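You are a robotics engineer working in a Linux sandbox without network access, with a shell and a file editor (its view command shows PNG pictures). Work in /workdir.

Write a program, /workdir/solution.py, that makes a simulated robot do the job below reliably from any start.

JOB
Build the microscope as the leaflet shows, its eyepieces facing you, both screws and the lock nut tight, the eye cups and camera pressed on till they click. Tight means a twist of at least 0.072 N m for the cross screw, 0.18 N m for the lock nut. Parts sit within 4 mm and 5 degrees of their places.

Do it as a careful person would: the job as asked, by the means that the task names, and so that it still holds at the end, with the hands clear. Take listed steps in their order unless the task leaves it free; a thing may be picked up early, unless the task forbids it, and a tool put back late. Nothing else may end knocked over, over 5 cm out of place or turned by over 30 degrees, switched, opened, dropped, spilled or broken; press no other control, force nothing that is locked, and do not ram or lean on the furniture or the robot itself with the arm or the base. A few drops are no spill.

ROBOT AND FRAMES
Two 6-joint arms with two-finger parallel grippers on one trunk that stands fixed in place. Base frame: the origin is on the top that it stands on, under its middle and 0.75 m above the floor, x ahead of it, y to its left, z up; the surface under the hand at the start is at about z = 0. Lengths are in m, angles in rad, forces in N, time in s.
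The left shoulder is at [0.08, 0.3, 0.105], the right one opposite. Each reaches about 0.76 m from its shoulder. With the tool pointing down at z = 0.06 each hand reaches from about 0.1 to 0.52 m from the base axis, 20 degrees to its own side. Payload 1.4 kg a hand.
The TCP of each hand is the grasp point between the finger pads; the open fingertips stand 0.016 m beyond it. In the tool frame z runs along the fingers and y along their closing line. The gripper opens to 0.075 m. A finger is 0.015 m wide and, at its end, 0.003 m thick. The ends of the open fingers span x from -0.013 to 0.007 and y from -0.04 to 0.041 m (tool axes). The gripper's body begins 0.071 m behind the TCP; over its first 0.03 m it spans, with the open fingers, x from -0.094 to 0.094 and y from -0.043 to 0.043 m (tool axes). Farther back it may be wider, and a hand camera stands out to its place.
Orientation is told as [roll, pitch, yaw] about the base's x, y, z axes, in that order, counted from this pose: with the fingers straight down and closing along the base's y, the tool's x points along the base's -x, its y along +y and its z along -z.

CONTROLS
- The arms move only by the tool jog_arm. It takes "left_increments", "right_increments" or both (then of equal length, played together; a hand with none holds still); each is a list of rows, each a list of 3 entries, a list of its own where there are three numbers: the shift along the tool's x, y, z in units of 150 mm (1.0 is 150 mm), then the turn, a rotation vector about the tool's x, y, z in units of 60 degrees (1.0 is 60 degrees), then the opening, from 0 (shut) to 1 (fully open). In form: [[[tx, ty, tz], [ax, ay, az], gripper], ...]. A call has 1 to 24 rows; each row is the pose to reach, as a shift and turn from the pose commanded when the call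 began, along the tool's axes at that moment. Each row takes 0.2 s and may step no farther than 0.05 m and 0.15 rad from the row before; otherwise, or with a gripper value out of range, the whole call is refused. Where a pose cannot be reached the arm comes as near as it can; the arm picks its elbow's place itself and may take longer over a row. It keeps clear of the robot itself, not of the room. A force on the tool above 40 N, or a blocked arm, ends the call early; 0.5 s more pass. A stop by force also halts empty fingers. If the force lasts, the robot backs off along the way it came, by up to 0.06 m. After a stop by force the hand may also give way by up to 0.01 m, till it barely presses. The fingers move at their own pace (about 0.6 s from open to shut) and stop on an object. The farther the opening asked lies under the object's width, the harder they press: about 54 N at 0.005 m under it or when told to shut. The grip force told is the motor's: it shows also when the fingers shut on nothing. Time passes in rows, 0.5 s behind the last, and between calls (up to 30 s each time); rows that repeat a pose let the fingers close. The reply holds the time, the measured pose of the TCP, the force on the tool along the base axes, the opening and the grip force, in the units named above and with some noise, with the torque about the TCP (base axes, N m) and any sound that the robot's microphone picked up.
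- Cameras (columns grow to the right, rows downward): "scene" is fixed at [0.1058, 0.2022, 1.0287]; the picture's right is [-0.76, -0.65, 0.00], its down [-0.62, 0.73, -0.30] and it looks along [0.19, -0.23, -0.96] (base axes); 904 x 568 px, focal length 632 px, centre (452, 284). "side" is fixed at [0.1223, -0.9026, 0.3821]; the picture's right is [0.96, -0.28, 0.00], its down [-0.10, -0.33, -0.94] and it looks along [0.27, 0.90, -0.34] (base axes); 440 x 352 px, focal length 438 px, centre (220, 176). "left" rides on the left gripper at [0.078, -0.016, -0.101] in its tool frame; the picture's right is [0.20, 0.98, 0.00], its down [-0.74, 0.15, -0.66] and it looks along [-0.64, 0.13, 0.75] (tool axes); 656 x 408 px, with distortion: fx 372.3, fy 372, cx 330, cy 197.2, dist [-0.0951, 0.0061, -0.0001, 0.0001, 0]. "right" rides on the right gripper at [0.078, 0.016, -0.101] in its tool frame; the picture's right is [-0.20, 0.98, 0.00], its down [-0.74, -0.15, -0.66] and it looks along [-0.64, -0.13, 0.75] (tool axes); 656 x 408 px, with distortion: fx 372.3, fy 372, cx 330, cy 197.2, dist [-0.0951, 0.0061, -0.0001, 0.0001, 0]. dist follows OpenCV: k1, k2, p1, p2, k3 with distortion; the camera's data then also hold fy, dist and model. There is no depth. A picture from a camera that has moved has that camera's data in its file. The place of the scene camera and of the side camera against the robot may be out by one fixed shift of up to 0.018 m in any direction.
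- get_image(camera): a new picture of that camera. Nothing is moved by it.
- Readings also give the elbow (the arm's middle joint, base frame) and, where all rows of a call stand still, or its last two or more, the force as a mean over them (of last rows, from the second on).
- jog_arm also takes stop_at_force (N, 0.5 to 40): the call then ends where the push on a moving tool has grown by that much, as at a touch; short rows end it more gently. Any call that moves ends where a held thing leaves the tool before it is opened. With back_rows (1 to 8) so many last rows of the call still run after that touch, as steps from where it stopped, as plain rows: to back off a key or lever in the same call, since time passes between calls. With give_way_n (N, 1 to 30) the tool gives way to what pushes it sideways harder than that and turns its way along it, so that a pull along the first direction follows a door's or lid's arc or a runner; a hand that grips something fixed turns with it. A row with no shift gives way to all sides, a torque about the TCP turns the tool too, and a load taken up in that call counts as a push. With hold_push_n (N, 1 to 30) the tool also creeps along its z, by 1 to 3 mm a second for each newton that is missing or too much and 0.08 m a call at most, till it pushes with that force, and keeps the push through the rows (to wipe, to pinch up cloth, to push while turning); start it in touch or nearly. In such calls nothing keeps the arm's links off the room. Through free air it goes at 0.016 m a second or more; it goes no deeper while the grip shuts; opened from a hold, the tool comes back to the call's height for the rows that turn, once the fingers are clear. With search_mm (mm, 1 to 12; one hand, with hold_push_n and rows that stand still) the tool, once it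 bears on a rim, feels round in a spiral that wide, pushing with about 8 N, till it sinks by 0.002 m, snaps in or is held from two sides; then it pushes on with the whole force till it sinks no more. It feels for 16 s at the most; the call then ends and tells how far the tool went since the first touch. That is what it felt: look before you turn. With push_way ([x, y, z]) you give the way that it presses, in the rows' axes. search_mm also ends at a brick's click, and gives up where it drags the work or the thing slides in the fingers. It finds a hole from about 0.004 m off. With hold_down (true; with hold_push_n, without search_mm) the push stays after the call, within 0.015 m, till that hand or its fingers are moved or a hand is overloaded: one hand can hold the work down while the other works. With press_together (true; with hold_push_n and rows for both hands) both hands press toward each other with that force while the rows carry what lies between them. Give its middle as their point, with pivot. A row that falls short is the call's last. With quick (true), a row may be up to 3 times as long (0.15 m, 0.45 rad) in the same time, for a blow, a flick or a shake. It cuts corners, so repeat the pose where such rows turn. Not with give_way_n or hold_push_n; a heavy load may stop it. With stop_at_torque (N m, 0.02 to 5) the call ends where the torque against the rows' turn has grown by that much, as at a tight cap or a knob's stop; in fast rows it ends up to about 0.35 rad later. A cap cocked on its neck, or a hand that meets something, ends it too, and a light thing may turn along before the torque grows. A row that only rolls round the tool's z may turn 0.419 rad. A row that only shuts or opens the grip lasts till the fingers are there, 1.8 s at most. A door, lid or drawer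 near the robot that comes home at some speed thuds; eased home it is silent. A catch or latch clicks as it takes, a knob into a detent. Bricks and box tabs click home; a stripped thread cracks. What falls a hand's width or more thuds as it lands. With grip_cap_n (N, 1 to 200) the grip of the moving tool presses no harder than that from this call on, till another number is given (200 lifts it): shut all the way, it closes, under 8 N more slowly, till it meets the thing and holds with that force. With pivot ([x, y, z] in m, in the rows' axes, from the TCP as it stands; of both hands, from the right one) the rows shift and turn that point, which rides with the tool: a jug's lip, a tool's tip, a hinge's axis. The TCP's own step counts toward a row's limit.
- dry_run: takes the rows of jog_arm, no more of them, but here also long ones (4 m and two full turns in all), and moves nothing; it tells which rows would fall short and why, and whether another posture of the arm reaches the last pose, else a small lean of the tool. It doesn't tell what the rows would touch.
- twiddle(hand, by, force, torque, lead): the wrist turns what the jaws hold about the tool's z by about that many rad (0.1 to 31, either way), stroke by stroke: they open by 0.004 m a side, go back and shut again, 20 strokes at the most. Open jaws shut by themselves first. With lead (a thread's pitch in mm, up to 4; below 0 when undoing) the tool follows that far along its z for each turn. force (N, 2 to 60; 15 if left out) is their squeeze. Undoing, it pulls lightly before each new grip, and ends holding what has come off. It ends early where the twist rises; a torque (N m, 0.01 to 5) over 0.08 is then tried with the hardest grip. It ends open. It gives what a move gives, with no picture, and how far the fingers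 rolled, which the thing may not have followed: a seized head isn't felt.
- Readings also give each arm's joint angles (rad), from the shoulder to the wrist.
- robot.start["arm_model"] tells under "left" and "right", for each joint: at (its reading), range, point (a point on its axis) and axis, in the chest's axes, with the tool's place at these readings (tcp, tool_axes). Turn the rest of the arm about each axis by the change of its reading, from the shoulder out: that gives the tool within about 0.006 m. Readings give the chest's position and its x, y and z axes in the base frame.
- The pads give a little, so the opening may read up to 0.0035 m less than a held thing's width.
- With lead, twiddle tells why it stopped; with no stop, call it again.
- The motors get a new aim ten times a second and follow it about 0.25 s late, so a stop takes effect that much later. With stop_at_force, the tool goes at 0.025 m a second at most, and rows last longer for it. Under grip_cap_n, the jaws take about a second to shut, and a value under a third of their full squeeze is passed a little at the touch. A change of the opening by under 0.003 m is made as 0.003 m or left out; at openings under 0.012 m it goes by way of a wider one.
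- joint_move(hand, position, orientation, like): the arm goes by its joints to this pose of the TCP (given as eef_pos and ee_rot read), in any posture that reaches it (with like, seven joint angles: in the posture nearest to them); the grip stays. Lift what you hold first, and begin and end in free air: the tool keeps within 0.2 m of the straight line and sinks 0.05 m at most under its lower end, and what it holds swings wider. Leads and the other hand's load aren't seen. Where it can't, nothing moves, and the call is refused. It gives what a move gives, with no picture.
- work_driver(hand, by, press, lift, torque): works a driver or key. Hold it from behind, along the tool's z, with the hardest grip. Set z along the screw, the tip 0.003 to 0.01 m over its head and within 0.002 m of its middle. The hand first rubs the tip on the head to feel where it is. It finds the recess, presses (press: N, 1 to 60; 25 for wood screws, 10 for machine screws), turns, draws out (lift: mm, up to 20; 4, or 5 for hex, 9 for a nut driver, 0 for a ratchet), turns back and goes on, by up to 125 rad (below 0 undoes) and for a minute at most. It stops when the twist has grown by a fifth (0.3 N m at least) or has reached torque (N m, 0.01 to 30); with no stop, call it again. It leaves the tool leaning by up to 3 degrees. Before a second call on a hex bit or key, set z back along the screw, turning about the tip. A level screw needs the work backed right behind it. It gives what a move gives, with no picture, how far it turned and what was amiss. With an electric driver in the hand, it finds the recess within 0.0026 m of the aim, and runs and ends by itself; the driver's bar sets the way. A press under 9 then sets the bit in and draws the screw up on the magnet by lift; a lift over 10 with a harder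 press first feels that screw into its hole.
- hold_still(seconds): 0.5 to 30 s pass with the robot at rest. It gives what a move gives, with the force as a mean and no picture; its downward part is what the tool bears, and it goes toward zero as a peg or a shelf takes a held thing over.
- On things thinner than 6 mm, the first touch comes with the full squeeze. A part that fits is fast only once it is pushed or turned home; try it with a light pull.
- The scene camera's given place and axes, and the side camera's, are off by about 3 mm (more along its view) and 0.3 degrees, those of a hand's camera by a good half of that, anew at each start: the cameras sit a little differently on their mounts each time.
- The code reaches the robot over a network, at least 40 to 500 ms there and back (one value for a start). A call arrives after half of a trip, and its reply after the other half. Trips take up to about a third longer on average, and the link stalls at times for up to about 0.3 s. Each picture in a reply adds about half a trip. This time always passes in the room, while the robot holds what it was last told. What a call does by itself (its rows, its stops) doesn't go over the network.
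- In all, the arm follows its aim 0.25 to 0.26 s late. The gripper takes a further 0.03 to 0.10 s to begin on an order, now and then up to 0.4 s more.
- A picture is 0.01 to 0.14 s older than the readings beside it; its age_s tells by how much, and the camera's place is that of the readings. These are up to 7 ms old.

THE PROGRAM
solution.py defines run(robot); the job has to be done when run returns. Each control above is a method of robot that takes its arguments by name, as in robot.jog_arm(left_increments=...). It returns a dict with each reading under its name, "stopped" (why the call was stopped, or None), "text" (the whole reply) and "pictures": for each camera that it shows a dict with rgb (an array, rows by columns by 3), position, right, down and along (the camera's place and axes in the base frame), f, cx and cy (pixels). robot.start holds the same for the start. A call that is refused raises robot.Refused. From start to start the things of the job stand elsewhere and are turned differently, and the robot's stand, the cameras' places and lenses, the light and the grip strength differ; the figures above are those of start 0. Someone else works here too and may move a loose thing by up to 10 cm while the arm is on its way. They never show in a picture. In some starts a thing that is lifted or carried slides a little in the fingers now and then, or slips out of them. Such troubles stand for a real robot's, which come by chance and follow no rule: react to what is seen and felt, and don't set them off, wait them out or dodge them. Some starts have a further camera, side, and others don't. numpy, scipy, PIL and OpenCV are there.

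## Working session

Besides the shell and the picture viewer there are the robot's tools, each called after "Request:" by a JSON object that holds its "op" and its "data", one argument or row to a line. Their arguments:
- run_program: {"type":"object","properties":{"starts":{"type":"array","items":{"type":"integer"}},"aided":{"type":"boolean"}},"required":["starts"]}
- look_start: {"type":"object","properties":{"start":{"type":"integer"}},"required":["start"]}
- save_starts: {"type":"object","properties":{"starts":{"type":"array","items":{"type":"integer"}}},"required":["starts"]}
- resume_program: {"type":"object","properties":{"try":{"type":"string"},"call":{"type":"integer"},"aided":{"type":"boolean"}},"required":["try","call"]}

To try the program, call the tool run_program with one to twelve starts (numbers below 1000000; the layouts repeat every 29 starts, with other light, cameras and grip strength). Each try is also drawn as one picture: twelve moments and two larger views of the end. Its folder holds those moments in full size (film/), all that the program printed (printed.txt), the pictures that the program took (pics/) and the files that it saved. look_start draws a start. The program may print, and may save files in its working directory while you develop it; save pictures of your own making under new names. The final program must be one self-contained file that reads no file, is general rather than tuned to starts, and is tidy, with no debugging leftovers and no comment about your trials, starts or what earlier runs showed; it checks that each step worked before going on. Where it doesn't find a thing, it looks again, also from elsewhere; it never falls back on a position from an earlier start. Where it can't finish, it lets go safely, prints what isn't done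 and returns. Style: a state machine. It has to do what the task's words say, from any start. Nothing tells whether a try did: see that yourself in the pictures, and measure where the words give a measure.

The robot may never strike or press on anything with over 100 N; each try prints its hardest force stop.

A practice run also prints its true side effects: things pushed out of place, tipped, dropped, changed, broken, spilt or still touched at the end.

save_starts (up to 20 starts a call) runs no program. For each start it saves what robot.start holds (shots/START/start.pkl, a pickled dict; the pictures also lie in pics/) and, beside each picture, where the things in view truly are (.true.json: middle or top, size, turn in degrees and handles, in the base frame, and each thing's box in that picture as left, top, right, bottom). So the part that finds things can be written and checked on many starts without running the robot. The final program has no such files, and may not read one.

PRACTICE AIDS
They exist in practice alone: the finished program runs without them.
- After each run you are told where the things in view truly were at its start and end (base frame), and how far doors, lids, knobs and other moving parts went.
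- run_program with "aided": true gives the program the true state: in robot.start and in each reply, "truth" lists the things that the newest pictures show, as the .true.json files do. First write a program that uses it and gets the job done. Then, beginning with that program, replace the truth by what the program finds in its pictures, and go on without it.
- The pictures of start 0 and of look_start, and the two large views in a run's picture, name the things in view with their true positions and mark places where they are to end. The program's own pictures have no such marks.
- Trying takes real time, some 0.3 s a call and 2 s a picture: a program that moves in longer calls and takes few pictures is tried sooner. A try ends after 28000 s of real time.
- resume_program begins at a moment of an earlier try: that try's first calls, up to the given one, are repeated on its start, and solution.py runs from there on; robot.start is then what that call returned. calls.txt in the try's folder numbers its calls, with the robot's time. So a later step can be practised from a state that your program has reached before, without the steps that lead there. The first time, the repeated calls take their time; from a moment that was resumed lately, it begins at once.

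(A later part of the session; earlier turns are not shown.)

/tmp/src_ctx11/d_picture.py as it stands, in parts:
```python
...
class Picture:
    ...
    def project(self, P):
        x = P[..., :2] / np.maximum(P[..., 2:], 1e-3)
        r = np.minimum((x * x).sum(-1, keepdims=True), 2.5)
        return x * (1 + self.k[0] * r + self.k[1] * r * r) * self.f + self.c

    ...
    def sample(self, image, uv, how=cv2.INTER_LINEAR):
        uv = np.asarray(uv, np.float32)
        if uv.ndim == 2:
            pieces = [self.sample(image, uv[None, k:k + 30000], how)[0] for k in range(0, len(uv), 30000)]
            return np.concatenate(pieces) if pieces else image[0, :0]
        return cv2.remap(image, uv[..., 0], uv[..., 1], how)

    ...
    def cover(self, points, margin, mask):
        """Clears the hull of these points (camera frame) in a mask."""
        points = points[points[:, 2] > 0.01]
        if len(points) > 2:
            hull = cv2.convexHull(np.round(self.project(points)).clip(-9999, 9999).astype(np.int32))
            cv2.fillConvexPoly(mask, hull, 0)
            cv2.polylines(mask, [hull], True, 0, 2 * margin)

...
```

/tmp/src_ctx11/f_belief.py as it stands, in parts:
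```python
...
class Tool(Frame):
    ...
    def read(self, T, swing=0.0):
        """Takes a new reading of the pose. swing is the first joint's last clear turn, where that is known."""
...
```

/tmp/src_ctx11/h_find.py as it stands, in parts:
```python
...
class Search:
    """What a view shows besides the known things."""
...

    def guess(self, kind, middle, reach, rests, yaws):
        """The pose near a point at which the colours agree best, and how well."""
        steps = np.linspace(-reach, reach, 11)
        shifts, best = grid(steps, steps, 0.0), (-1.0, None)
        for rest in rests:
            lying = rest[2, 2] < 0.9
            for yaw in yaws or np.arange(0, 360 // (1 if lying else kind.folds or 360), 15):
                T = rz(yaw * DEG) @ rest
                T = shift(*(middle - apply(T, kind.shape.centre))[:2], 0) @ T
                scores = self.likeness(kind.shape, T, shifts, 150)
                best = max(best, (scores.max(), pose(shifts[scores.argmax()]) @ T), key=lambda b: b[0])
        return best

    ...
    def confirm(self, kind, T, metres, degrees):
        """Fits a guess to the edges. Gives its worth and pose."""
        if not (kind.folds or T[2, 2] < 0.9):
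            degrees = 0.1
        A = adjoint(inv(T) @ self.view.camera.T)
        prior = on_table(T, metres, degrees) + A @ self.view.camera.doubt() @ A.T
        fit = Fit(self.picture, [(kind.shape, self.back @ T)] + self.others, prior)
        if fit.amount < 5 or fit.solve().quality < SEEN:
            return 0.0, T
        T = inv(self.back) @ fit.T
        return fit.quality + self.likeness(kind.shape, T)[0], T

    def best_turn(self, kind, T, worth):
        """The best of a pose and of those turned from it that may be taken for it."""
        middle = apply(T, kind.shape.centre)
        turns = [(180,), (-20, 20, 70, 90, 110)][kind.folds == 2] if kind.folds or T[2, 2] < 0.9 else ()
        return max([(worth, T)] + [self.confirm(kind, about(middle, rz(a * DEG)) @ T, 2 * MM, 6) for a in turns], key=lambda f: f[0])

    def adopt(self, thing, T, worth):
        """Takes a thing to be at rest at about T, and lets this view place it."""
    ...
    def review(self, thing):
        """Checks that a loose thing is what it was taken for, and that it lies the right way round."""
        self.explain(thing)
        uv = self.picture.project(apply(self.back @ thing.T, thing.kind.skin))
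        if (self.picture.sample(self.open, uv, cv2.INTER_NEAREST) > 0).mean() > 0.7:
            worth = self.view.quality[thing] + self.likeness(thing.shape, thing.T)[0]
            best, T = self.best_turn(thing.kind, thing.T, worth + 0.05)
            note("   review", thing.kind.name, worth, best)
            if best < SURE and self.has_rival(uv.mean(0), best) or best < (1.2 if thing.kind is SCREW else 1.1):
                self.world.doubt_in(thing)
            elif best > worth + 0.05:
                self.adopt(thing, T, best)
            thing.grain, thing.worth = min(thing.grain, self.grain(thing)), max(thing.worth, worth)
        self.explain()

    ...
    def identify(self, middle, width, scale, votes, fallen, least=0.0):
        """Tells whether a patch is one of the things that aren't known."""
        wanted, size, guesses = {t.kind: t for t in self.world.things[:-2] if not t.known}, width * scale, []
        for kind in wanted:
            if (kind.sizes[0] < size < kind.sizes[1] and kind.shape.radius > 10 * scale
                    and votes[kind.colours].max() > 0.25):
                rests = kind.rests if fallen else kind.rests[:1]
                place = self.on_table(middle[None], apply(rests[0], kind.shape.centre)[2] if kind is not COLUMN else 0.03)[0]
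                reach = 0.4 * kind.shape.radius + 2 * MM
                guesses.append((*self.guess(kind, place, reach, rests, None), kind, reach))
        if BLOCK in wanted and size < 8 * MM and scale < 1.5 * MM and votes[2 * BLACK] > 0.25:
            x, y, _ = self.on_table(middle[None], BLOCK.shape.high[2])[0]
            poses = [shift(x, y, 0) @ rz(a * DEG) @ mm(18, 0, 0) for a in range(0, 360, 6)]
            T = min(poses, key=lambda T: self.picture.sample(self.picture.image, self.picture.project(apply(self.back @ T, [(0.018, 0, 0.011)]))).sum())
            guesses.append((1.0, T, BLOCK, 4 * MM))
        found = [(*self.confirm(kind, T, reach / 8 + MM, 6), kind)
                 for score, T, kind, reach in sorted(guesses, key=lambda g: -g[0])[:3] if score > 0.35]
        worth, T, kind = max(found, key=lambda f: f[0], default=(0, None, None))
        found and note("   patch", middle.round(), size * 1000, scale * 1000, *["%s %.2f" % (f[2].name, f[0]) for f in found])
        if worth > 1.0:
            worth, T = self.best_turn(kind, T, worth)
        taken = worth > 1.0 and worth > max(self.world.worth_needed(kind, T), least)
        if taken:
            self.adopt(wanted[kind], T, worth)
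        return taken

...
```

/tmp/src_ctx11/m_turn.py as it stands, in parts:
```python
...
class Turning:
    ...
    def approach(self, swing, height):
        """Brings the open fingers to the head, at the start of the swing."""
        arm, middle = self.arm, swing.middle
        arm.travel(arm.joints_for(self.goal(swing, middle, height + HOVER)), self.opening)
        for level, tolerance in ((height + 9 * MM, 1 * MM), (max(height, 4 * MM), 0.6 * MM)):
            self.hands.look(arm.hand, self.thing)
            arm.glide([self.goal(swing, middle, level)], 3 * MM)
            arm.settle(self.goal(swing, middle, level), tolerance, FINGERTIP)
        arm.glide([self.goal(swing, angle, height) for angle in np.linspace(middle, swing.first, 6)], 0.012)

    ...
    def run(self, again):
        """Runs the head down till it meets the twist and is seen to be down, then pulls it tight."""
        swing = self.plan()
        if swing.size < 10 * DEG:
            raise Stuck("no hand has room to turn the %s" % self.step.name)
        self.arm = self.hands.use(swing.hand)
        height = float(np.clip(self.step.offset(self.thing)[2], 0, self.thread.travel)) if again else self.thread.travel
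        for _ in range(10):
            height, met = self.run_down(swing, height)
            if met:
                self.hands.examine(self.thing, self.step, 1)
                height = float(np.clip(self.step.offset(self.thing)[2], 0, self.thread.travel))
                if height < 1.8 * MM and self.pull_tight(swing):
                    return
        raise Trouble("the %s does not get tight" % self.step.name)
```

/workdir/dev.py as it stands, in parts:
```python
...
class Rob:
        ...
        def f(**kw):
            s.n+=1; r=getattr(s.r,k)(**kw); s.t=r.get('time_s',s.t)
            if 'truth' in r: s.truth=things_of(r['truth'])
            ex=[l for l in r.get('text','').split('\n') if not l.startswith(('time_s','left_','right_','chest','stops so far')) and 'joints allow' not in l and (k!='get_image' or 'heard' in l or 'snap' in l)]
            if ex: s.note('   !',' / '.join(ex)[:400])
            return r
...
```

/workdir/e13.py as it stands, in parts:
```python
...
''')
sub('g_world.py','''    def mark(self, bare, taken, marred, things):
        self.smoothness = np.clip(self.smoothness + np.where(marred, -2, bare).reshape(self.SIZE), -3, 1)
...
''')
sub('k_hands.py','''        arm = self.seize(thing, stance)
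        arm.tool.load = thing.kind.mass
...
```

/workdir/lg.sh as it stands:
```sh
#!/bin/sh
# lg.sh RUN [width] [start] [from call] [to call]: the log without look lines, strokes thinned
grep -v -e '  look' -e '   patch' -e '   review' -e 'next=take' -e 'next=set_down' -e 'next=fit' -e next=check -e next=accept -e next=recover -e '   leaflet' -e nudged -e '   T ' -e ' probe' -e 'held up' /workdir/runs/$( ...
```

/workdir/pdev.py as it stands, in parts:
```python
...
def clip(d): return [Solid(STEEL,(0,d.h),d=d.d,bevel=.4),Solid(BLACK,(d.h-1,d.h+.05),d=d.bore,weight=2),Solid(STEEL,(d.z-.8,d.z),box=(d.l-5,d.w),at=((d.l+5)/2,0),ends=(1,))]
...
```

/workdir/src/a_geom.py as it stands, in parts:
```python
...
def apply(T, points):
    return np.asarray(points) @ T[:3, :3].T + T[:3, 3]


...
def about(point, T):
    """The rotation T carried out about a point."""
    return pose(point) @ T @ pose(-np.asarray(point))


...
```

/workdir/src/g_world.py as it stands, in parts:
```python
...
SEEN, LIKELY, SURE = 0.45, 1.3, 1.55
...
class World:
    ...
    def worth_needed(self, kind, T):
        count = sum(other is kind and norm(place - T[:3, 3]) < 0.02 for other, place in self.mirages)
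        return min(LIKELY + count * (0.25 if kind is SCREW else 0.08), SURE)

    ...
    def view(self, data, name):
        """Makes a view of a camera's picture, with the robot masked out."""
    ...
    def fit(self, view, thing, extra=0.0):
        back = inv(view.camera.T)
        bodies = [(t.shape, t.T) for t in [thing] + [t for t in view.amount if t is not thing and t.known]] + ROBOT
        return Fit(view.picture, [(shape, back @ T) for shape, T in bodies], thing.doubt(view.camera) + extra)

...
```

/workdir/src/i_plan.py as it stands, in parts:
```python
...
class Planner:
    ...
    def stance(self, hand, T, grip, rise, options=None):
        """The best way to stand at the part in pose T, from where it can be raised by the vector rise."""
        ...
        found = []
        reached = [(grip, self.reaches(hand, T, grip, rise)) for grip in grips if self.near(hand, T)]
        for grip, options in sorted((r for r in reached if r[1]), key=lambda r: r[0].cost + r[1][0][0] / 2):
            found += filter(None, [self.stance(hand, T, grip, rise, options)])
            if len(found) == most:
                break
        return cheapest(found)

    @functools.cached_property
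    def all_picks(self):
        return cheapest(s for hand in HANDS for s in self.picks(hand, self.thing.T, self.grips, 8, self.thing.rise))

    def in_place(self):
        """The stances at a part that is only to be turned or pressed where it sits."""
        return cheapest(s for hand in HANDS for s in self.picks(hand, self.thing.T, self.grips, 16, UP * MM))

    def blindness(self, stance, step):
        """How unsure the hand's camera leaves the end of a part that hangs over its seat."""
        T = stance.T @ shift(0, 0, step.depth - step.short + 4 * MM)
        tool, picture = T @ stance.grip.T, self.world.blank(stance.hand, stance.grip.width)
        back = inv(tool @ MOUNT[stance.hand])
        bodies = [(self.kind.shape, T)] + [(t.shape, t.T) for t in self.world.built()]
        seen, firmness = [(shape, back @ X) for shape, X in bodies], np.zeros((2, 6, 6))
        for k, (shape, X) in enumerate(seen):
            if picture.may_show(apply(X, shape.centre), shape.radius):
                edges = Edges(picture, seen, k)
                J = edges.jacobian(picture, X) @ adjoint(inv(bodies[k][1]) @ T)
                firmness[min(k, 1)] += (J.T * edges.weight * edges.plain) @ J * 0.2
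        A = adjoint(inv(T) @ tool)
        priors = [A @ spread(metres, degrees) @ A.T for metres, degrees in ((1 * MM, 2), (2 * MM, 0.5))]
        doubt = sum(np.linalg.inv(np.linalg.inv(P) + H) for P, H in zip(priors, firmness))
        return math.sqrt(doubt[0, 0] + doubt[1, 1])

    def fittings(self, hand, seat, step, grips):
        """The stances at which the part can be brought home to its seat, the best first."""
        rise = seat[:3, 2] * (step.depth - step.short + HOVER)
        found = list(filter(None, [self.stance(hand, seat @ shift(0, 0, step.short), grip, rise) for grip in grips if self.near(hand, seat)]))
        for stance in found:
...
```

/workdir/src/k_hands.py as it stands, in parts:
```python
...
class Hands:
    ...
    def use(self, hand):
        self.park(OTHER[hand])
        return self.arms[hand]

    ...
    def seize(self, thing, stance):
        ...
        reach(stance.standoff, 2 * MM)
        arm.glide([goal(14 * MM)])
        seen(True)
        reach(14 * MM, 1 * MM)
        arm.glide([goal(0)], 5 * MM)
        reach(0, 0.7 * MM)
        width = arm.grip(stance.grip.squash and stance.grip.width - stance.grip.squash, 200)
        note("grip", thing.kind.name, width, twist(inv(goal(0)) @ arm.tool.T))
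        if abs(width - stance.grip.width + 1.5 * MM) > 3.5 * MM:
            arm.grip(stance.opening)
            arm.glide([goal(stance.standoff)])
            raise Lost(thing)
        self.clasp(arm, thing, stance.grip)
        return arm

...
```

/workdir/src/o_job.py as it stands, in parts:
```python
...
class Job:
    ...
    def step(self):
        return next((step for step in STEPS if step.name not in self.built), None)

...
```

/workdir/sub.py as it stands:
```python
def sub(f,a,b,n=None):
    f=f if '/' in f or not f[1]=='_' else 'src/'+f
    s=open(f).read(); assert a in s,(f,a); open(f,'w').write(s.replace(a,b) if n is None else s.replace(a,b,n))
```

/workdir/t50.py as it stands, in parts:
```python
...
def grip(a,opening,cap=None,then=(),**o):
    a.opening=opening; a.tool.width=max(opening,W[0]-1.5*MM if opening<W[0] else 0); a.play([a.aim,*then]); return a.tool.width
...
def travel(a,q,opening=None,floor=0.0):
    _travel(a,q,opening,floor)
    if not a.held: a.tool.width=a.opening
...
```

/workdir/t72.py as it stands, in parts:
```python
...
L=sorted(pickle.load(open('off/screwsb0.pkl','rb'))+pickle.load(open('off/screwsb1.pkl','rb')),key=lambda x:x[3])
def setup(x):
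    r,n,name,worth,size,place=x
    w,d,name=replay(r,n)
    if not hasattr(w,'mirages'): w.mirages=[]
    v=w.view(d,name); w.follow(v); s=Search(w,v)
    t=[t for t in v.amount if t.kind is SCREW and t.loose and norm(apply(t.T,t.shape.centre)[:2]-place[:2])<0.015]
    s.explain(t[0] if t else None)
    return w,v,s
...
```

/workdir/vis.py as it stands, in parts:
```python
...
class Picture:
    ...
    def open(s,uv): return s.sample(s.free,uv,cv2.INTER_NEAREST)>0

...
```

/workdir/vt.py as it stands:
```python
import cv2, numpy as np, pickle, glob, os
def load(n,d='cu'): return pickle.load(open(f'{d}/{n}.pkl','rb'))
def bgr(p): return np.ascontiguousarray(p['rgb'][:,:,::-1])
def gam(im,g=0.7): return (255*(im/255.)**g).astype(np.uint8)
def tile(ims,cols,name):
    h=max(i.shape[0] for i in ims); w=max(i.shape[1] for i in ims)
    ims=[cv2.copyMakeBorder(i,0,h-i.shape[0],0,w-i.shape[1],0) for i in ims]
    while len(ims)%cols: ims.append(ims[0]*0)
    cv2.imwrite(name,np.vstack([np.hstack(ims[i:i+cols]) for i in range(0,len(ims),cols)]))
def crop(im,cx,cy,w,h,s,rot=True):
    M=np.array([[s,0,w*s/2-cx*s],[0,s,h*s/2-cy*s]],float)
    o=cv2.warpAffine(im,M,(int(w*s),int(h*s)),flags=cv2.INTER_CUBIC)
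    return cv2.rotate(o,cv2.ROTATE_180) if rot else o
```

View /workdir/v/a.png

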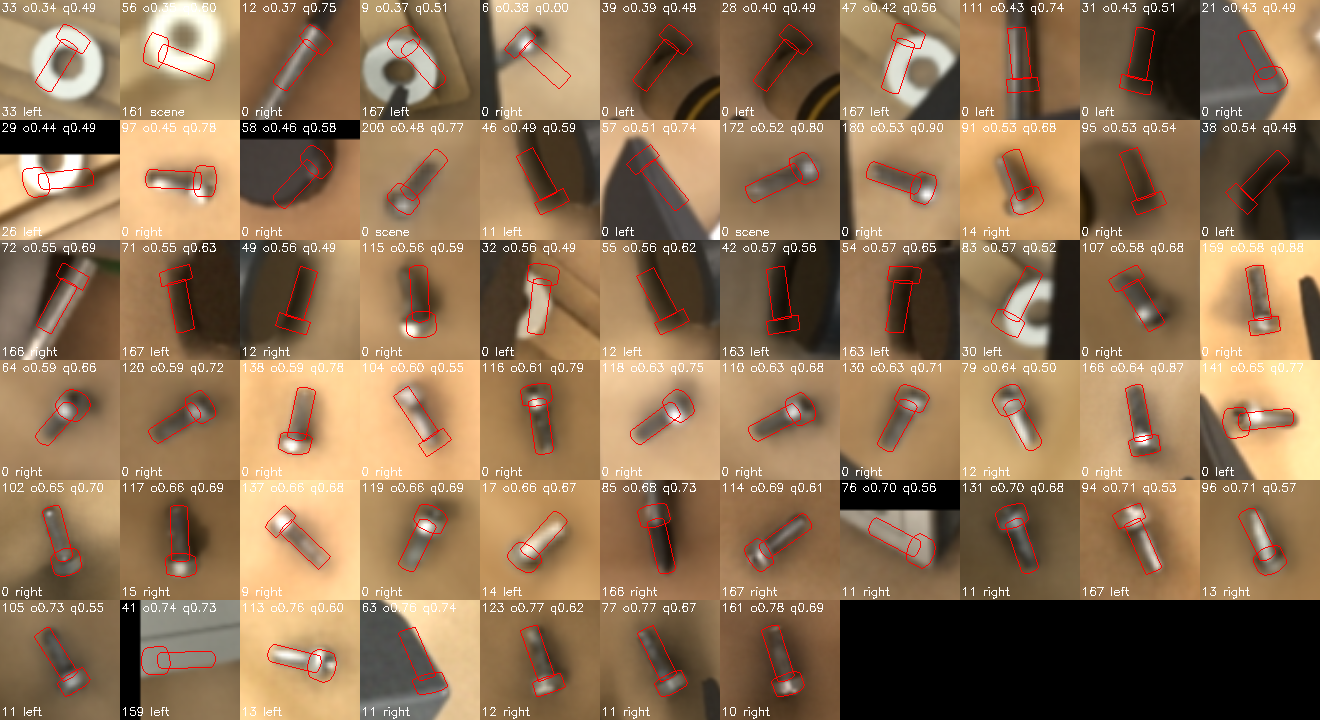

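```bash
cd /workdir && cp -r src /tmp/src_ctx12 && python3 - <<'E'
from sub import sub
sub('h_find.py','''    def guess(self, kind, middle, reach, rests, yaws):''','''    @functools.cached_property
    def islands(self):
        """Numbers the connected areas that aren't table."""
        return cv2.connectedComponents(cv2.morphologyEx((~self.wood).astype(np.uint8), cv2.MORPH_CLOSE, np.ones((3, 3), np.uint8)))[1]

    def outline(self, shape, T, margin=0):
        mask = np.ones_like(self.open)
        for solid in shape.solids:
            self.picture.cover(apply(self.back @ T, solid.corners), margin, mask)
        return mask == 0

    def match(self, kind, T):
        """A screw resembles a piece of many a larger thing, so it has to fill an island of its own."""
        likeness = self.likeness(kind.shape, T)[0]
        if kind is not SCREW:
            return likeness
        own = self.outline(kind.shape, T)
        island = np.isin(self.islands, np.setdiff1d(self.islands[own], [0]))
        overlap = (own & island).sum() / max((own | island).sum(), 1)
        return 0.15 + (likeness + overlap) / 2 if overlap > 0.42 else 0.0

    def guess(self, kind, middle, reach, rests, yaws):''')
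sub('h_find.py','''        return fit.quality + self.likeness(kind.shape, T)[0], T''','''        return fit.quality + self.match(kind, T), T''')
sub('h_find.py','''        turns = [(180,), (-20, 20, 70, 90, 110)][kind.folds == 2] if kind.folds or T[2, 2] < 0.9 else ()
''','''        turns = [(180,), (-20, 20, 70, 90, 110)][kind.folds == 2] if kind.folds or T[2, 2] < 0.9 else ()
        turns = (-30, -15, 0, 15, 30, 150, 165, 180, 195, 210) if kind is SCREW else turns
''')
sub('h_find.py','''        if (self.picture.sample(self.open, uv, cv2.INTER_NEAREST) > 0).mean() > 0.7:
            worth = self.view.quality[thing] + self.likeness(thing.shape, thing.T)[0]''','''        if self.open[self.outline(thing.shape, thing.T, 3)].mean() > (0.99 if thing.kind is SCREW else 0.7):
            worth = self.view.quality[thing] + self.match(thing.kind, thing.T)''')
E
cat > t73.py <<'E'
from t72 import *
res=[]
for k,x in list(enumerate(L))[int(sys.argv[1])::2]:
    w,v,s=setup(x)
    sc,T=s.guess(SCREW,x[5],0.006,SCREW.rests,None)
    worth,T=s.confirm(SCREW,T,0.006/8+MM,6); w0=worth
    worth,T=s.best_turn(SCREW,T,worth)
    other=s.best_turn(SCREW,T,0)
    flips=[s.confirm(SCREW,about(apply(T,SCREW.shape.centre),rz(a*DEG))@T,2*MM,6) for a in (165,180,195)]
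    res.append((k,w0,worth,T,max(f[0] for f in flips),s.open[s.outline(SCREW.shape,T,3)].mean()))
pickle.dump(res,open(f'off/screwsc{sys.argv[1]}.pkl','wb'))
E
cat > t74.py <<'E'
from t72 import *
R_=sorted(pickle.load(open('off/screwsc0.pkl','rb'))+pickle.load(open('off/screwsc1.pkl','rb')),key=lambda x:x[2])
print(' '.join('%.2f'%r[2] for r in R_[50:]))
ims=[]
for k,w0,worth,T,flip,op in [r for r in R_ if r[2]>0.76 and (r[2]<1.5 or r[2]-r[4]<0.08)][:66]:
    w,v,s=setup(L[k]); p=apply(s.back@T,SCREW.shape.centre); uv=v.picture.project(p); h=0.017*v.picture.f[0]/p[2]; c=60
    A=np.array([[c/h,0,c-c/h*uv[0]],[0,c/h,c-c/h*uv[1]]])
    im=cv2.warpAffine(np.clip(v.picture.image[...,::-1]*1.2,0,255).astype(np.uint8),A,(2*c,2*c))
    for solid in SCREW.shape.solids:
        P=v.picture.project(apply(s.back@T,solid.corners))@A[:,:2].T+A[:,2]; cv2.polylines(im,[cv2.convexHull(P.astype(np.int32))],True,(0,0,255),1)
    cv2.putText(im,'%d %.2f/%.2f'%(k,worth,flip),(1,11),0,.4,(255,0,0)); cv2.putText(im,'%.2f op%.2f'%(w0,op),(1,115),0,.4,(255,0,0)); ims.append(im)
tile(ims,11,'v/a.png')
E
(python3 t73.py 0 & python3 t73.py 1; wait); python3 t74.py
```

```text
0.65 0.65 0.65 0.66 0.67 0.67 0.67 0.68 0.68 0.70 0.70 0.70 0.70 0.70 0.70 0.71 0.71 0.71 0.72 0.73 0.73 0.73 0.74 0.74 0.75 0.75 0.75 0.75 0.75 0.75 0.76 0.77 0.77 0.77 0.78 0.78 0.79 0.81 0.82 0.83 1.37 1.38 1.39 1.43 1.46 1.49 1.50 1.50 1.52 1.52 1.52 1.53 1.53 1.54 1.54 1.55 1.55 1.56 1.56 1.57 1.57 1.58 1.58 1.58 1.59 1.60 1.60 1.61 1.61 1.61 1.61 1.61 1.61 1.62 1.62 1.62 1.62 1.64 1.64 1.64 1.64 1.64 1.65 1.65 1.65 1.65 1.65 1.66 1.66 1.66 1.67 1.67 1.67 1.68 1.68 1.68 1.68 1.69 1.69 1.69 1.69 1.70 1.70 1.70 1.70 1.70 1.71 1.71 1.71 1.71 1.72 1.72 1.72 1.72 1.72 1.73 1.73 1.73 1.73 1.73 1.74 1.74 1.74 1.74 1.74 1.74 1.74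 1.74 1.75 1.75 1.75 1.75 1.75 1.76 1.76 1.76 1.76 1.76 1.76 1.77 1.77 1.78 1.78 1.79 1.79 1.79 1.79 1.80 1.80 1.82 1.83 1.83 1.84 1.84 1.86 1.86 1.87 1.89 1.91
```

View /workdir/v/a.png

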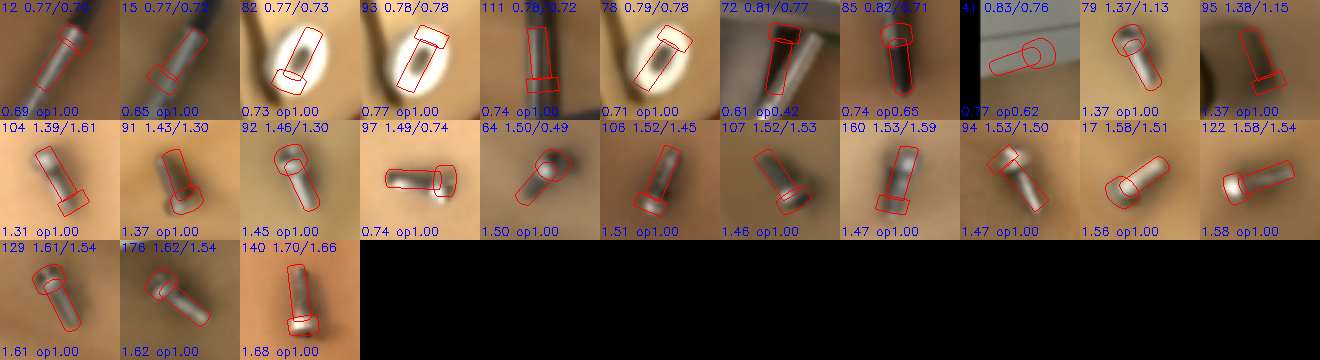

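```bash
cd /workdir && python3 - <<'E'
from sub import sub
sub('h_find.py','''        middle = apply(T, kind.shape.centre)
        turns = [(180,), (-20, 20, 70, 90, 110)][kind.folds == 2] if kind.folds or T[2, 2] < 0.9 else ()
        turns = (-30, -15, 0, 15, 30, 150, 165, 180, 195, 210) if kind is SCREW else turns
        return max([(worth, T)] + [self.confirm(kind, about(middle, rz(a * DEG)) @ T, 2 * MM, 6) for a in turns], key=lambda f: f[0])
''','''        turns = [(180,), (-20, 20, 70, 90, 110)][kind.folds == 2] if kind.folds or T[2, 2] < 0.9 else ()
        for angles in ((-25, 0, 25, 155, 180, 205), (-12, 12, 168, 180, 192)) if kind is SCREW else (turns,):
            others = [self.confirm(kind, about(apply(T, kind.shape.centre), rz(angle * DEG)) @ T, 2 * MM, 6) for angle in angles]
            worth, T = max([(worth, T)] + others, key=lambda option: option[0])
        return worth, T
''')
sub('h_find.py','''        if worth > 1.0:
            worth, T = self.best_turn(kind, T, worth)''','''        if worth > (0.5 if kind is SCREW else 1.0):
            worth, T = self.best_turn(kind, T, worth)''')
sub('g_world.py','''count * (0.25 if kind is SCREW else 0.08), SURE)''','''0.08 * count, SURE)''')
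sub('k_hands.py','''        if abs(width - stance.grip.width + 1.5 * MM) > 3.5 * MM:''','''        if abs(width - stance.grip.width + 1.3 * MM) > min(3.5 * MM, 0.16 * stance.grip.width):''')
sub('m_turn.py','''        arm, middle = self.arm, swing.middle
        arm.travel(''','''        arm, middle = self.hands.use(swing.hand), swing.middle
        arm.travel(''')
sub('m_turn.py','''        self.arm = self.hands.use(swing.hand)
        height''','''        self.arm = self.hands.arms[swing.hand]
        height''')
E
(python3 t73.py 0 & python3 t73.py 1; wait); sed -i 's/if r\[2\]>0.76 and (r\[2\]<1.5 or r\[2\]-r\[4\]<0.08)\]/if r[2]<1.3 and L[r[0]][3]>1.24 or 1.3<r[2]<1.5 or r[2]>1.3 and r[2]-r[4]<0.04]/; s/^print(.*$//' t74.py; python3 t74.py
```

```text
(no output)
```

View /workdir/v/a.png

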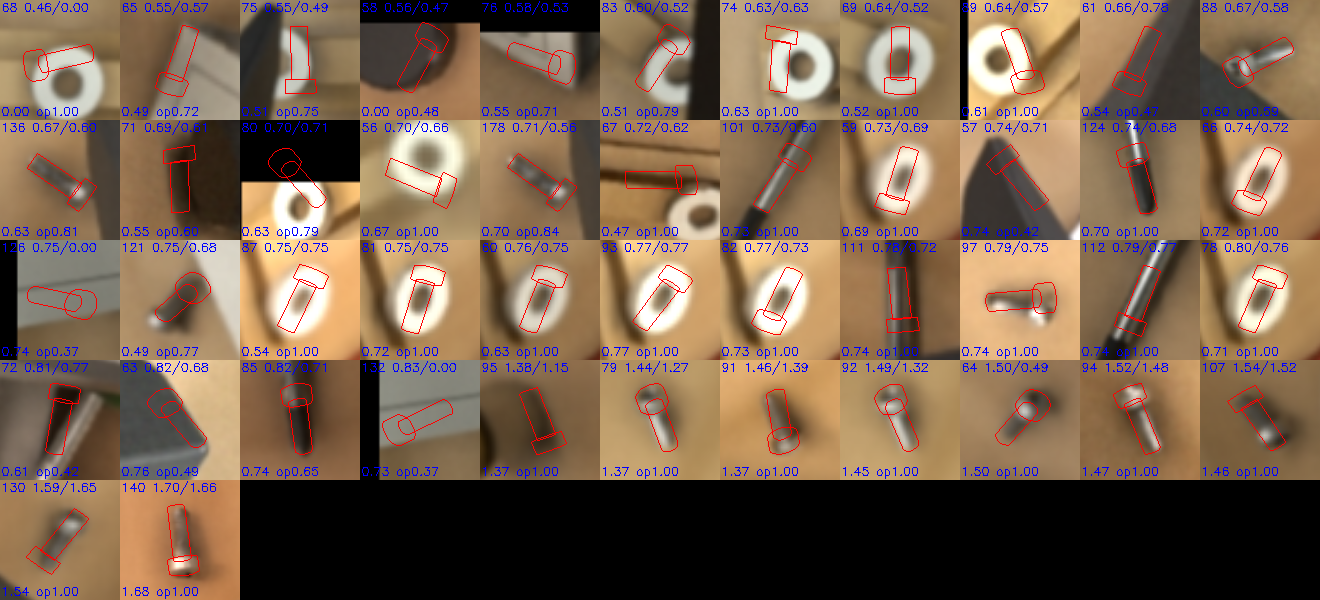

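```bash
cd /workdir && python3 - <<'E'
from sub import sub
sub('h_find.py','''        return 0.15 + (likeness + overlap) / 2 if overlap > 0.42 else 0.0''','''        return min(0.15 + (likeness + overlap) / 2, 3.5 * (overlap - 0.25))''')
E
./lg.sh 65 165 45 1040 1300 | grep -v "^[0-9]* ==" | head -70
```

```text
1041 seen [1.5 -0.2 -21.3|0.5 -0.1 -0.1] [-1 -1.5 -2.9] 2.5
1045 result 0.8034 92.1 [-0.8 0.1 -1.2|-0.0 -0.8 0.0] [0.5 0.5 0.5|0.6 0.7 0.1]
1048 result 0.7446 300.1 [0.0 0.2 -0.1|-0.3 -0.2 -3.5] [0.3 0.3 0.3|0.3 0.2 0.3]
1048 straighten binocular head [0.0 0.2 -0.1|-0.3 -0.2 -3.5] r c0.7 l39 w56 h-10 z31
1058 grip binocular head 0.0559 [0.9 0.1 0.0|-0.2 -0.0 -0.3]
1060 straightened [-0.8 -0.4 -1.2|0.4 -0.5 -0.2] [0.3 3.1 2.8]
1066 result 0.5084 274.9 [-1.5 0.5 -0.9|0.5 0.8 -0.5] [0.4 0.5 0.4|0.3 0.3 0.3]
1067 result 0.8366 84.13 [-0.1 -0.3 -0.5|-0.2 -0.2 -0.0] [0.2 0.2 0.1|0.3 0.2 0.1]
1067 errand right eyepiece eyepiece True r c0.4 l20 w28 h150^ z40 r c1.3 l20 w28 h22 z40 b0.7 [0.273 -0.118]
1077 grip eyepiece 0.0266 [-0.2 -0.5 0.2|-0.1 -0.1 -0.0]
1080   sought eyepiece 0.2464 0.8167 [5.7 -0.3 -15.8|-0.1 -4.7 -0.1]
1080 load eyepiece 0.795 [-3.2 0.2 16.2|-0.2 5.2 0.0]
1080 TROUBLE the right eyepiece has slid in the fingers
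1083 load eyepiece [-0.1 -0.1 0.1|-0.1 0.1 -0.0]
1084 put eyepiece [-0.1 -1.6 0.3|-0.1 0.2 0.2]
1088 errand right eyepiece eyepiece True r c0.4 l20 w28 h150^ z40 r c1.3 l20 w28 h22 z40 b0.7 [0.273 -0.118]
1097 grip eyepiece 0.0266 [0.2 -0.2 0.6|-0.1 0.3 0.0]
1101 load eyepiece 0.7728 [-0.2 -0.0 -0.6|0.1 -0.3 0.0]
1114 hover [-0.4 -0.1 21.6|0.1 -0.2 0.1] [0.2 0.2 0.4|0.2 0.2 0.5] [0.9 -1.6 -1.3]
1116 seen [-0.7 -0.4 -5.1|0.2 -0.8 0.3] [-1.6 1.5 -2] 16.75
1118 seen [-0.5 -0.3 -13.8|0.3 -0.3 -0.2] [-1.2 -1.3 -1.2] 9
1120 seen [-0.4 -0.5 -20.2|0.3 -0.4 -0.4] [-2.1 0.8 1.8] 2.5
1124 result 0.8052 75.74 [0.0 -0.1 0.7|-0.4 0.1 0.0] [1.0 1.0 0.7|1.4 1.3 0.1]
1124 errand left eye cup eye cup True r c0.9 l27 w34 h135^ z18 r c1.3 l27 w34 h33 z18 b0.6 [0.254 -0.0534]
1133 grip eye cup 0.0304 [1.0 -0.4 1.2|0.1 0.2 -0.0]
1137 load eye cup 0.7027 [-0.7 0.3 -0.7|-0.1 -0.0 -0.0]
1148 hover [-0.1 -0.0 11.3|-0.3 -0.1 0.1] [0.2 0.2 0.4|0.5 0.5 0.5] [-1.1 2.5 2.6]
1150 seen [-0.0 0.4 -6.0|-0.0 -0.1 -0.2] [-0.9 -0.2 2.3] 4.75
1152 seen [0.1 0.3 -5.7|-0.9 -2.3 1.1] [-1.7 2.3 3.9] 5
1156 result 0.8626 149.2 [0.5 -1.0 1.2|-2.2 -1.0 -0.0] [0.4 0.4 0.6|1.5 1.5 0.1]
1156 pressing r c0.6 l51 w34 h60 z15 0.4214
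1166 pressed 5 [-0.2 0.6 0.9|0.5 -0.4 -0.0] [-0.399 -1 -0.238] [-6.23 -3.42 -5.57] [-5.4 1.2 3.7]
1168   sought binocular head 0.1683 0.6978 [-0.0 -0.4 -0.4|-0.3 -0.1 3.4]
1168 pressed 9 [-0.2 0.6 0.8|0.5 -0.3 -0.0] [-0.52 -1.4 -0.296] [-4.9 0.691 -4.9] [-8.4 4.3 10.8]
1170   sought binocular head 0.4388 0.3708 [0.0 0.0 0.0|0.0 0.0 0.0]
1170 pressed 13 [-0.2 0.6 0.8|0.5 -0.3 -0.0] [0.741 1.24 0.536] [-4.31 -2.44 -3.84] [-11.9 4.9 15]
1172   sought binocular head 0.2461 0.5745 [-1.7 7.3 11.1|1.6 1.3 33.4]
1172 pressed 17 [-0.2 0.6 0.8|0.5 -0.3 -0.0] [-1.26 -34.6 4.02] [1.47 46.2 -5.57] [-15 7.9 21.1]
1184 pressed 5 [-0.2 0.6 0.8|0.5 -0.3 -0.0] [0.322 -2.14 -0.602] [2.26 -14.3 -3.95] [-2.3 1.1 2.8]
1195 pressed 5 [-0.2 0.6 0.8|0.5 -0.3 -0.0] [-0.506 6.4 2.47] [2.04 -13.6 -4.35] [-0.2 -0.6 2.6]
1198 result 0.2145 125.7 [-0.2 0.6 0.8|0.5 -0.3 -0.0] [0.7 0.7 0.7|0.4 0.4 0.2]
1200   sought binocular head 0.3891 0.4361 [0.0 0.0 0.0|0.0 0.0 0.0]
1200   sought eye cup 0.2585 0.3809 [0.0 0.0 0.0|0.0 0.0 0.0]
1200 result 0.2585 157.9 [-0.2 0.6 0.8|0.5 -0.3 -0.0] [0.7 0.7 0.7|0.4 0.4 0.2]
1202   sought binocular head 0.2463 0.2287 [0.0 0.0 0.0|0.0 0.0 0.0]
1202   sought eye cup 0.2103 0.3894 [0.0 0.0 0.0|0.0 0.0 0.0]
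1202 result 0.2103 195.8 [-0.2 0.6 0.8|0.5 -0.3 -0.0] [0.7 0.7 0.7|0.4 0.4 0.2]
1205   sought binocular head 0.1558 0.194 [0.0 0.0 0.0|0.0 0.0 0.0]
1205   sought eye cup 0.2615 0.2764 [0.0 0.0 0.0|0.0 0.0 0.0]
1205 result 0.2615 193.3 [-0.2 0.6 0.8|0.5 -0.3 -0.0] [0.7 0.7 0.7|0.4 0.4 0.2]
1205 TROUBLE the eye cup is not in its place
1207   sought binocular head 0.1671 0.1983 [0.0 0.0 0.0|0.0 0.0 0.0]
1207   sought eye cup 0.2555 0.2275 [0.0 0.0 0.0|0.0 0.0 0.0]
1207 result 0.2555 192.1 [0.0 0.0 0.0|0.0 0.0 0.0] [1.5 1.5 1.5|2.0 2.0 0.1]
1209   sought binocular head 0.1303 0.1943 [0.0 0.0 0.0|0.0 0.0 0.0]
1209   sought eye cup 0.2402 0.2987 [0.0 0.0 0.0|0.0 0.0 0.0]
1209 result 0.2402 190 [0.0 0.0 0.0|0.0 0.0 0.0] [1.5 1.5 1.5|2.0 2.0 0.1]
1211   sought binocular head 0.1429 0.2001 [0.0 0.0 0.0|0.0 0.0 0.0]
1211   sought eye cup 0.262 0.2505 [0.0 0.0 0.0|0.0 0.0 0.0]
1211 result 0.262 192.2 [0.0 0.0 0.0|0.0 0.0 0.0] [1.5 1.5 1.5|2.0 2.0 0.1]
1215    ! heard: thud
1218   sought binocular head 0.1894 0.2256 [0.0 0.0 0.0|0.0 0.0 0.0]
1220   sought binocular head 0.1596 0.2807 [0.0 0.0 0.0|0.0 0.0 0.0]
1220   sought binocular head 0.1596 0.5631 [-2.4 -12.8 -7.2|-2.3 -1.3 -22.1]
1220 result 0.629 164.9 [1.6 -5.8 3.2|-2.0 1.1 4.7] [0.4 0.5 0.6|0.3 0.3 0.3]
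1220 straighten binocular head [1.6 -5.8 3.2|-2.0 1.1 4.7] r c0.7 l39 w56 h-1 z31
1222   sought binocular head 0.2922 0.3169 [0.0 0.0 0.0|0.0 0.0 0.0]
1222 TROUBLE the binocular head is not in its place
1224 result 0.6029 155.9 [1.7 -5.9 3.2|-2.1 1.1 5.1] [0.3 0.4 0.4|0.3 0.3 0.4]
1224 straighten binocular head [1.7 -5.9 3.2|-2.1 1.1 5.1] r c0.7 l39 w56 h-0 z31
```

```bash
cd /workdir && python3 ov.py 65_45 1160 1166 1168 1170 1172 1184 1198 1202 -b -s 0.53 > /dev/null; grep -E "^(115[6-9]|116[0-9]|117[0-3]) +(look|!)" runs/065_start45/log.txt | cut -c1-150
```

```text
1156   look base:205/0.93 lamp:194/0.88 cup:149/0.86 head:112/0.70 camer:110/0.94 cup:90/0.90 barre:82/0.86 eyepi:53/0.75 arm:51/0.79 eyepi:33/0.88 di
1159   look cup:139/0.72 eyepi:16/0.55
1162   look cup:139/0.80 eyepi:21/0.46 eyepi:16/0.60 head:7/0.47
1166   look cup:79/0.74 eyepi:65/0.45 eyepi:7/0.00
1168   look eyepi:75/0.61 cup:76/0.62 head:25/0.17 eyepi:12/0.11
1170   look eyepi:74/0.47 cup:54/0.08 head:31/0.44 eyepi:12/0.34
1172   look eyepi:79/0.41 cup:42/0.28 head:40/0.25 eyepi:10/0.31
```

View /workdir/v/a.png

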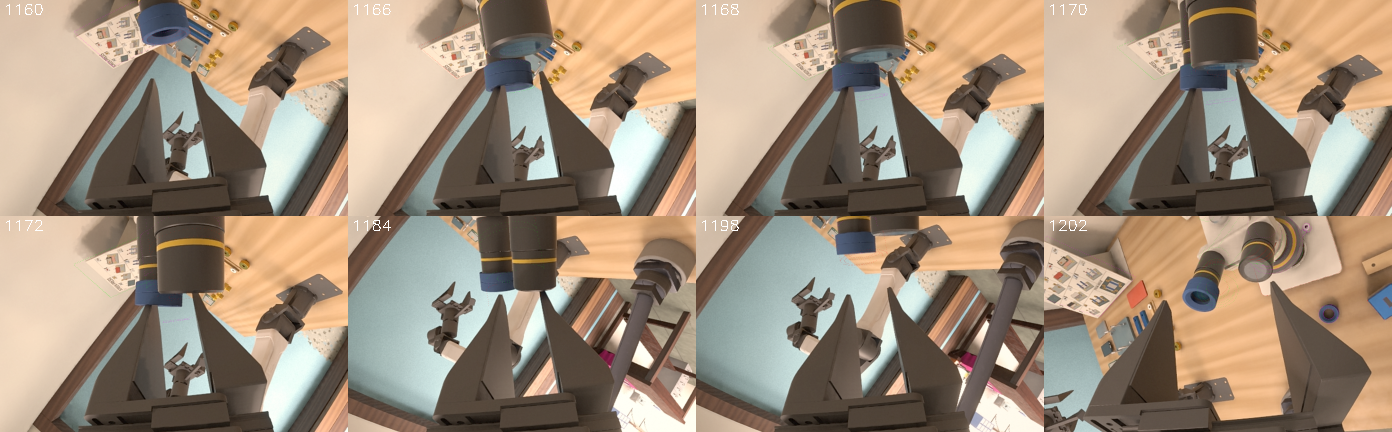

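```bash
cd /workdir && python3 - <<'E'
import glob,re
for d in sorted(glob.glob('runs/05[5-9]_*')+glob.glob('runs/06*')):
    try: L=open(d+'/log.txt').read().split('\n')
    except: continue
    cur=None; step=''
    for l in L:
        m=re.match(r'\d+ == checkpoint (.*) next=',l)
        if m: step=m[1]
        if re.match(r'\d+ pressing',l):
            if cur: print(cur)
            cur=d[5:8]+'_'+d.split('start')[1]+' '+step[:9]+' '+l.replace('pressing ','')+' :'
        m=re.match(r'\d+ pressed (\d+) \[.*?\] \[(.*?)\] \[(.*?)\]',l)
        if m and cur: cur+=' %s(%.0f,%.0f)'%(m[1],*[sum(float(x)**2 for x in m[k].split())**.5 for k in (2,3)])
        if 'snap' in l and cur and '!' in l: cur+=' SNAP'
    if cur: print(cur)
E
sed -n 168,195p src/c_parts.py | cut -c1-190
```

```text
057_1 left eye  1175 r c0.6 l0 w34 h-2 z19 0.355 : SNAP 5(1,1)
057_1 right eye 1264 r c0.6 l10 w34 h-7 z19 0.3504 : SNAP 5(0,1)
057_1 camera 1392 r c0.4 l57 w40 h-2 z32 0.1042 : 5(1,10)
057_1 camera 1407 r c0.4 l57 w40 h-2 z32 0.1068 : 5(1,9) 9(1,12)
057_1 camera 1422 r c0.4 l57 w40 h-1 z32 0.1097 : 5(0,9) 9(1,14)
057_1 camera 1437 r c0.4 l57 w40 h-1 z32 0.1081 : 5(1,10)
057_2 left eye  1344 r c0.6 l33 w34 h45 z17 0.3538 : 5(0,2) SNAP 9(7,5)
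057_2 right eye 1545 r c0.6 l20 w34 h11 z18 0.2944 : 5(0,1) SNAP 9(1,1)
057_2 camera 1678 r c0.4 l57 w40 h-3 z32 0.1109 : 5(0,5) SNAP 9(1,8)
065_10 left eye  1385 r c0.6 l10 w34 h-8 z19 0.3609 : SNAP 5(1,3)
065_10 right eye 1446 r c0.6 l0 w34 h-13 z19 0.3369 : 5(0,2) SNAP 9(1,2)
065_10 camera 1832 r c0.4 l57 w40 h19 z32 0.04564 : 5(1,10) SNAP 9(0,13)
065_12 left eye  1024 r c0.5 l0 w34 h-11 z19 0.3322 : SNAP 5(1,1)
065_12 right eye 1098 r c0.6 l10 w34 h-17 z19 0.2379 : 5(0,2) SNAP 9(0,2)
065_12 camera 1204 r c0.4 l57 w40 h-8 z32 0.09323 : 5(1,7) SNAP 9(1,13)
065_45 left eye  1156 r c0.6 l51 w34 h60 z15 0.4214 : 5(1,9) 9(2,7) 13(2,6) 17(35,47) 5(2,15) 5(7,14)
065_48 left eye  1201 r c0.6 l10 w34 h-8 z19 0.3494 : SNAP 5(2,3)
065_48 right eye 1268 r c0.6 l39 w34 h-49 z17 0.4768 : SNAP 5(0,3)
065_48 camera 1408 r c0.5 l57 w40 h0 z32 0.09678 : 5(0,8) SNAP 9(0,12)
        heading, doubt = 0.0, self.play.copy()
        if self.spins:
            heading, doubt[5, 5] = self.offset(thing)[5], thing.doubt(thing.parent)[5, 5]
        thing.reset(thing.parent, self.seat @ rz(heading), doubt)


SWING = math.atan2(24, 46)
STEPS = [
    Step("stage disc", DISC, "base", mm(0, -30, 18), 3, 2.3, tilt=4),
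    Step("left clip", CLIP, "base", mm(-46, -6, 18) @ rz(-SWING), 11, spins=True),
    Step("right clip", CLIP, "base", mm(46, -6, 18) @ rz(math.pi + SWING), 11, spins=True),
    Step("column", COLUMN, "base", mm(0, 60, 18), 3),
    Step("left screw", SCREW, "base", mm(-32, 60, 11), 15, 7.5, Thread(5, 0.8, 0.08, 55, -1.6)),
    Step("right screw", SCREW, "base", mm(32, 60, 11), 15, 7.5, Thread(5, 0.8, 0.08, 55, -1.6)),
    Step("long spacer", LONG, "column", mm(0, 0, 8), 157.5),
    Step("ring lamp", LAMP, "column", mm(0, 0, 78), 87.5),
    Step("short spacer", SHORT, "column", mm(0, 0, 98), 67.5),
    Step("focus arm", FOCUS, "column", mm(0, 0, 118), 47.5),
    Step("lock nut", NUT, "column", mm(0, 0, 168), 10.6, 9, Thread(9, 1.25, 0.2, 25, 4)),
    Step("zoom barrel", BARREL, "focus arm", mm(0, -90, -28), 44),
    Step("binocular head", HEAD, "zoom barrel", mm(0, 0, 91.7), 10, spins=True),
    Step("left eyepiece", EYEPIECE, "binocular head", OCULAR @ mm(-31, 0, -20), 20),
    Step("right eyepiece", EYEPIECE, "binocular head", OCULAR @ mm(31, 0, -20), 20),
    Step("left eye cup", CUP, "binocular head", OCULAR @ mm(-31, 0, 16), 8, clicks=True),
    Step("right eye cup", CUP, "binocular head", OCULAR @ mm(31, 0, 16), 8, clicks=True),
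    Step("camera tube", TUBE, "binocular head", mm(0, 14.5, 37.8), 10),
    Step("camera", CAMERA, "binocular head", mm(0, 14.5, 71.5), 7.5, clicks=True, spins=True),
]
```

```bash
cd /workdir && ./lg.sh 65 190 14 128 400 | grep -v "^[0-9]* ==" | grep -v -e " load " -e " put " | sed -n '1,14p;30,75p' | cut -c1-175
```

```text
129 hover [-0.0 0.2 13.4|0.1 0.0 -0.1] [0.1 0.2 0.3|0.4 0.4 0.3] [1.9 1.2 0.2]
131 seen [0.3 -0.2 -5.8|0.3 0.4 -0.2] [0.5 -0.2 0.9] 7.75
133 seen [0.1 -0.6 -11.2|0.2 0.5 -0.4] [-0.3 -0.1 0.7] 2.5
138 result 0.8644 96.67 [0.1 -0.5 -0.3|-0.2 -0.0 -0.2] [0.3 0.5 0.8|1.0 1.0 0.7]
138 errand right clip stage clip False r c0.8 l33 w12 h152^ z25 r c0.7 l33 w12 h-150^ z25 [0.223 -0.417]
145    ! stopped in row 3 (right hand): the force on the tool passed its limit at 55 N (the readings are from after the stop)
146    ! stopped in row 1 (right hand): the force on the tool passed its limit at 62 N (the readings are from after the stop)
147    ! stopped in row 1 (right hand): the force on the tool passed its limit at 45 N (the readings are from after the stop)
149 TROUBLE the hand does not come to the stage clip
149 errand right clip stage clip False r c1.9 l27 w12 h131^ z25 r c1.6 l27 w12 h-170^ z25 [0.188 -0.407]
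160 grip stage clip 0.0101 [-0.0 2.7 -0.4|-0.8 -0.2 1.6]
164   sought stage clip 0.3341 0.5077 [0.0 0.0 0.0|0.0 0.0 0.0]
169 errand right clip stage clip True r c0.6 l10 w12 h-149^ z20 r c1.3 l10 w12 h-60^ z20 b0.7 [0.321 -0.121]
176 grip stage clip 0.0108 [0.5 -0.4 1.0|-0.3 0.3 -0.3]
279 seen [-1.4 -0.1 0.0|0.6 0.0 0.4] [-7.2 -3.1 7.4] 1.05
280 wiggled
281 seen [-1.7 -0.5 0.4|0.2 0.4 0.7] [-8 -5.4 4.2] 1.05
299 hover [0.3 -0.1 5.9|0.1 0.1 0.1] [0.2 0.4 0.1|0.1 0.1 0.4] [0.2 -1 -2.2]
301 seen [0.4 -0.6 0.1|0.7 -0.1 -0.3] [-8.4 -4.7 9.1] 1.05
302 wiggled
303 seen [-0.1 0.3 -1.8|0.3 0.4 -0.1] [-1.4 -2.3 -1.4] 1.05
313 hover [1.1 0.1 4.7|0.1 -0.2 -0.5] [0.2 0.4 0.1|0.1 0.1 0.5] [-1.1 -1.4 -1.9]
315 seen [-0.9 3.6 1.2|1.0 0.3 -1.0] [-1.6 -1.1 2.6] 1.05
316 wiggled
317 seen [-0.3 5.3 1.1|1.3 0.2 -1.1] [0.7 -0.1 0] 1.05
329 hover [-0.8 0.3 6.0|-0.1 0.3 -0.1] [0.2 0.4 0.1|0.1 0.1 0.4] [-0.2 0 0.9]
331 seen [-2.3 4.4 1.5|1.3 0.7 -0.4] [-0.2 0.5 2.1] 1.05
332 wiggled
333 seen [-4.0 4.8 1.9|1.4 1.3 -0.3] [-1 -1.8 0.4] 1.05
341 hover [0.2 1.0 6.3|0.1 -0.2 0.1] [0.2 0.4 0.2|0.1 0.1 0.5] [-0.7 0.2 -1]
343 seen [-2.1 4.5 1.3|1.3 0.4 0.1] [-0.4 -0.9 7] 1.05
344 wiggled
345 seen [-3.5 5.6 1.5|1.4 0.6 0.5] [-1.6 -1.9 5.6] 1.05
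357 hover [-0.2 -0.6 5.8|-0.1 0.1 -0.1] [0.2 0.4 0.1|0.1 0.1 0.5] [-0.7 1.9 -2.1]
359 seen [-1.8 3.3 1.4|1.2 0.6 -0.5] [1.2 0.2 1.8] 1.05
360 wiggled
361 seen [-1.5 4.0 1.6|1.4 0.8 -0.6] [-1.2 -1.7 1.9] 1.05
362    ! the right tool went since the first touch: [-0.0016, 0.0045, 0.0012]
363 seen [-5.8 1.5 1.7|1.1 0.5 3.5] [3.4 4.8 -2.5] 1.05
371 hover [0.0 0.2 5.6|-0.1 0.4 -0.1] [0.2 0.4 0.1|0.1 0.1 0.4] [-0.6 0.7 -1.1]
373 seen [-1.5 3.4 1.8|0.9 0.9 0.3] [-2.4 -1.4 10.5] 1.05
374 wiggled
375 seen [-1.8 4.0 1.9|0.9 1.1 0.0] [-2.5 -2.3 5.6] 1.05
376    ! the right tool went since the first touch: [0.0011, -0.0007, 0.0003]
377 seen [0.6 7.4 1.6|1.1 1.1 -4.8] [0.2 1.1 3.9] 1.05
381 TROUBLE the column does not go in
```

```bash
cd /workdir && grep -E "errand col|grip col|^27[0-9] (hover|load)|^26[0-9] load" runs/065_start14/log.txt | cut -c1-150; grep -E "^14[0-5] " runs/065_start14/log.txt | cut -c1-130; python3 ov.py 65_14 143 277 303 313 315 331 -s 0.7 > /dev/null
```

```text
210 errand column column False l c0.7 l57 w24 h-16 z82 l c0.8 l57 w24 h30 z82 [0.54 0.215]
222 grip column 0.0238 [-0.1 0.6 0.7|0.3 -0.2 -0.2]
232 errand column column True r c1.0 l64 w24 h30 z52 r c1.8 l64 w24 h2 z52 b1.0 [0.384 -0.0723]
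248 grip column 0.0238 [-0.3 -0.1 0.2|-0.1 0.0 0.0]
277 hover [-1.0 -0.3 6.0|-0.0 0.1 0.1] [0.3 0.4 0.2|0.1 0.1 0.3] [-1.3 -1.4 -2.3]
141   look block:147/0.88 tube:104/0.86 clip:85/0.97 cup:23/0.98 cup:10/0.98
143   look block:132/0.84 clip:90/0.83 tube:75/0.71
145    ! stopped in row 3 (right hand): the force on the tool passed its limit at 55 N (the readings are from after the stop); the
```

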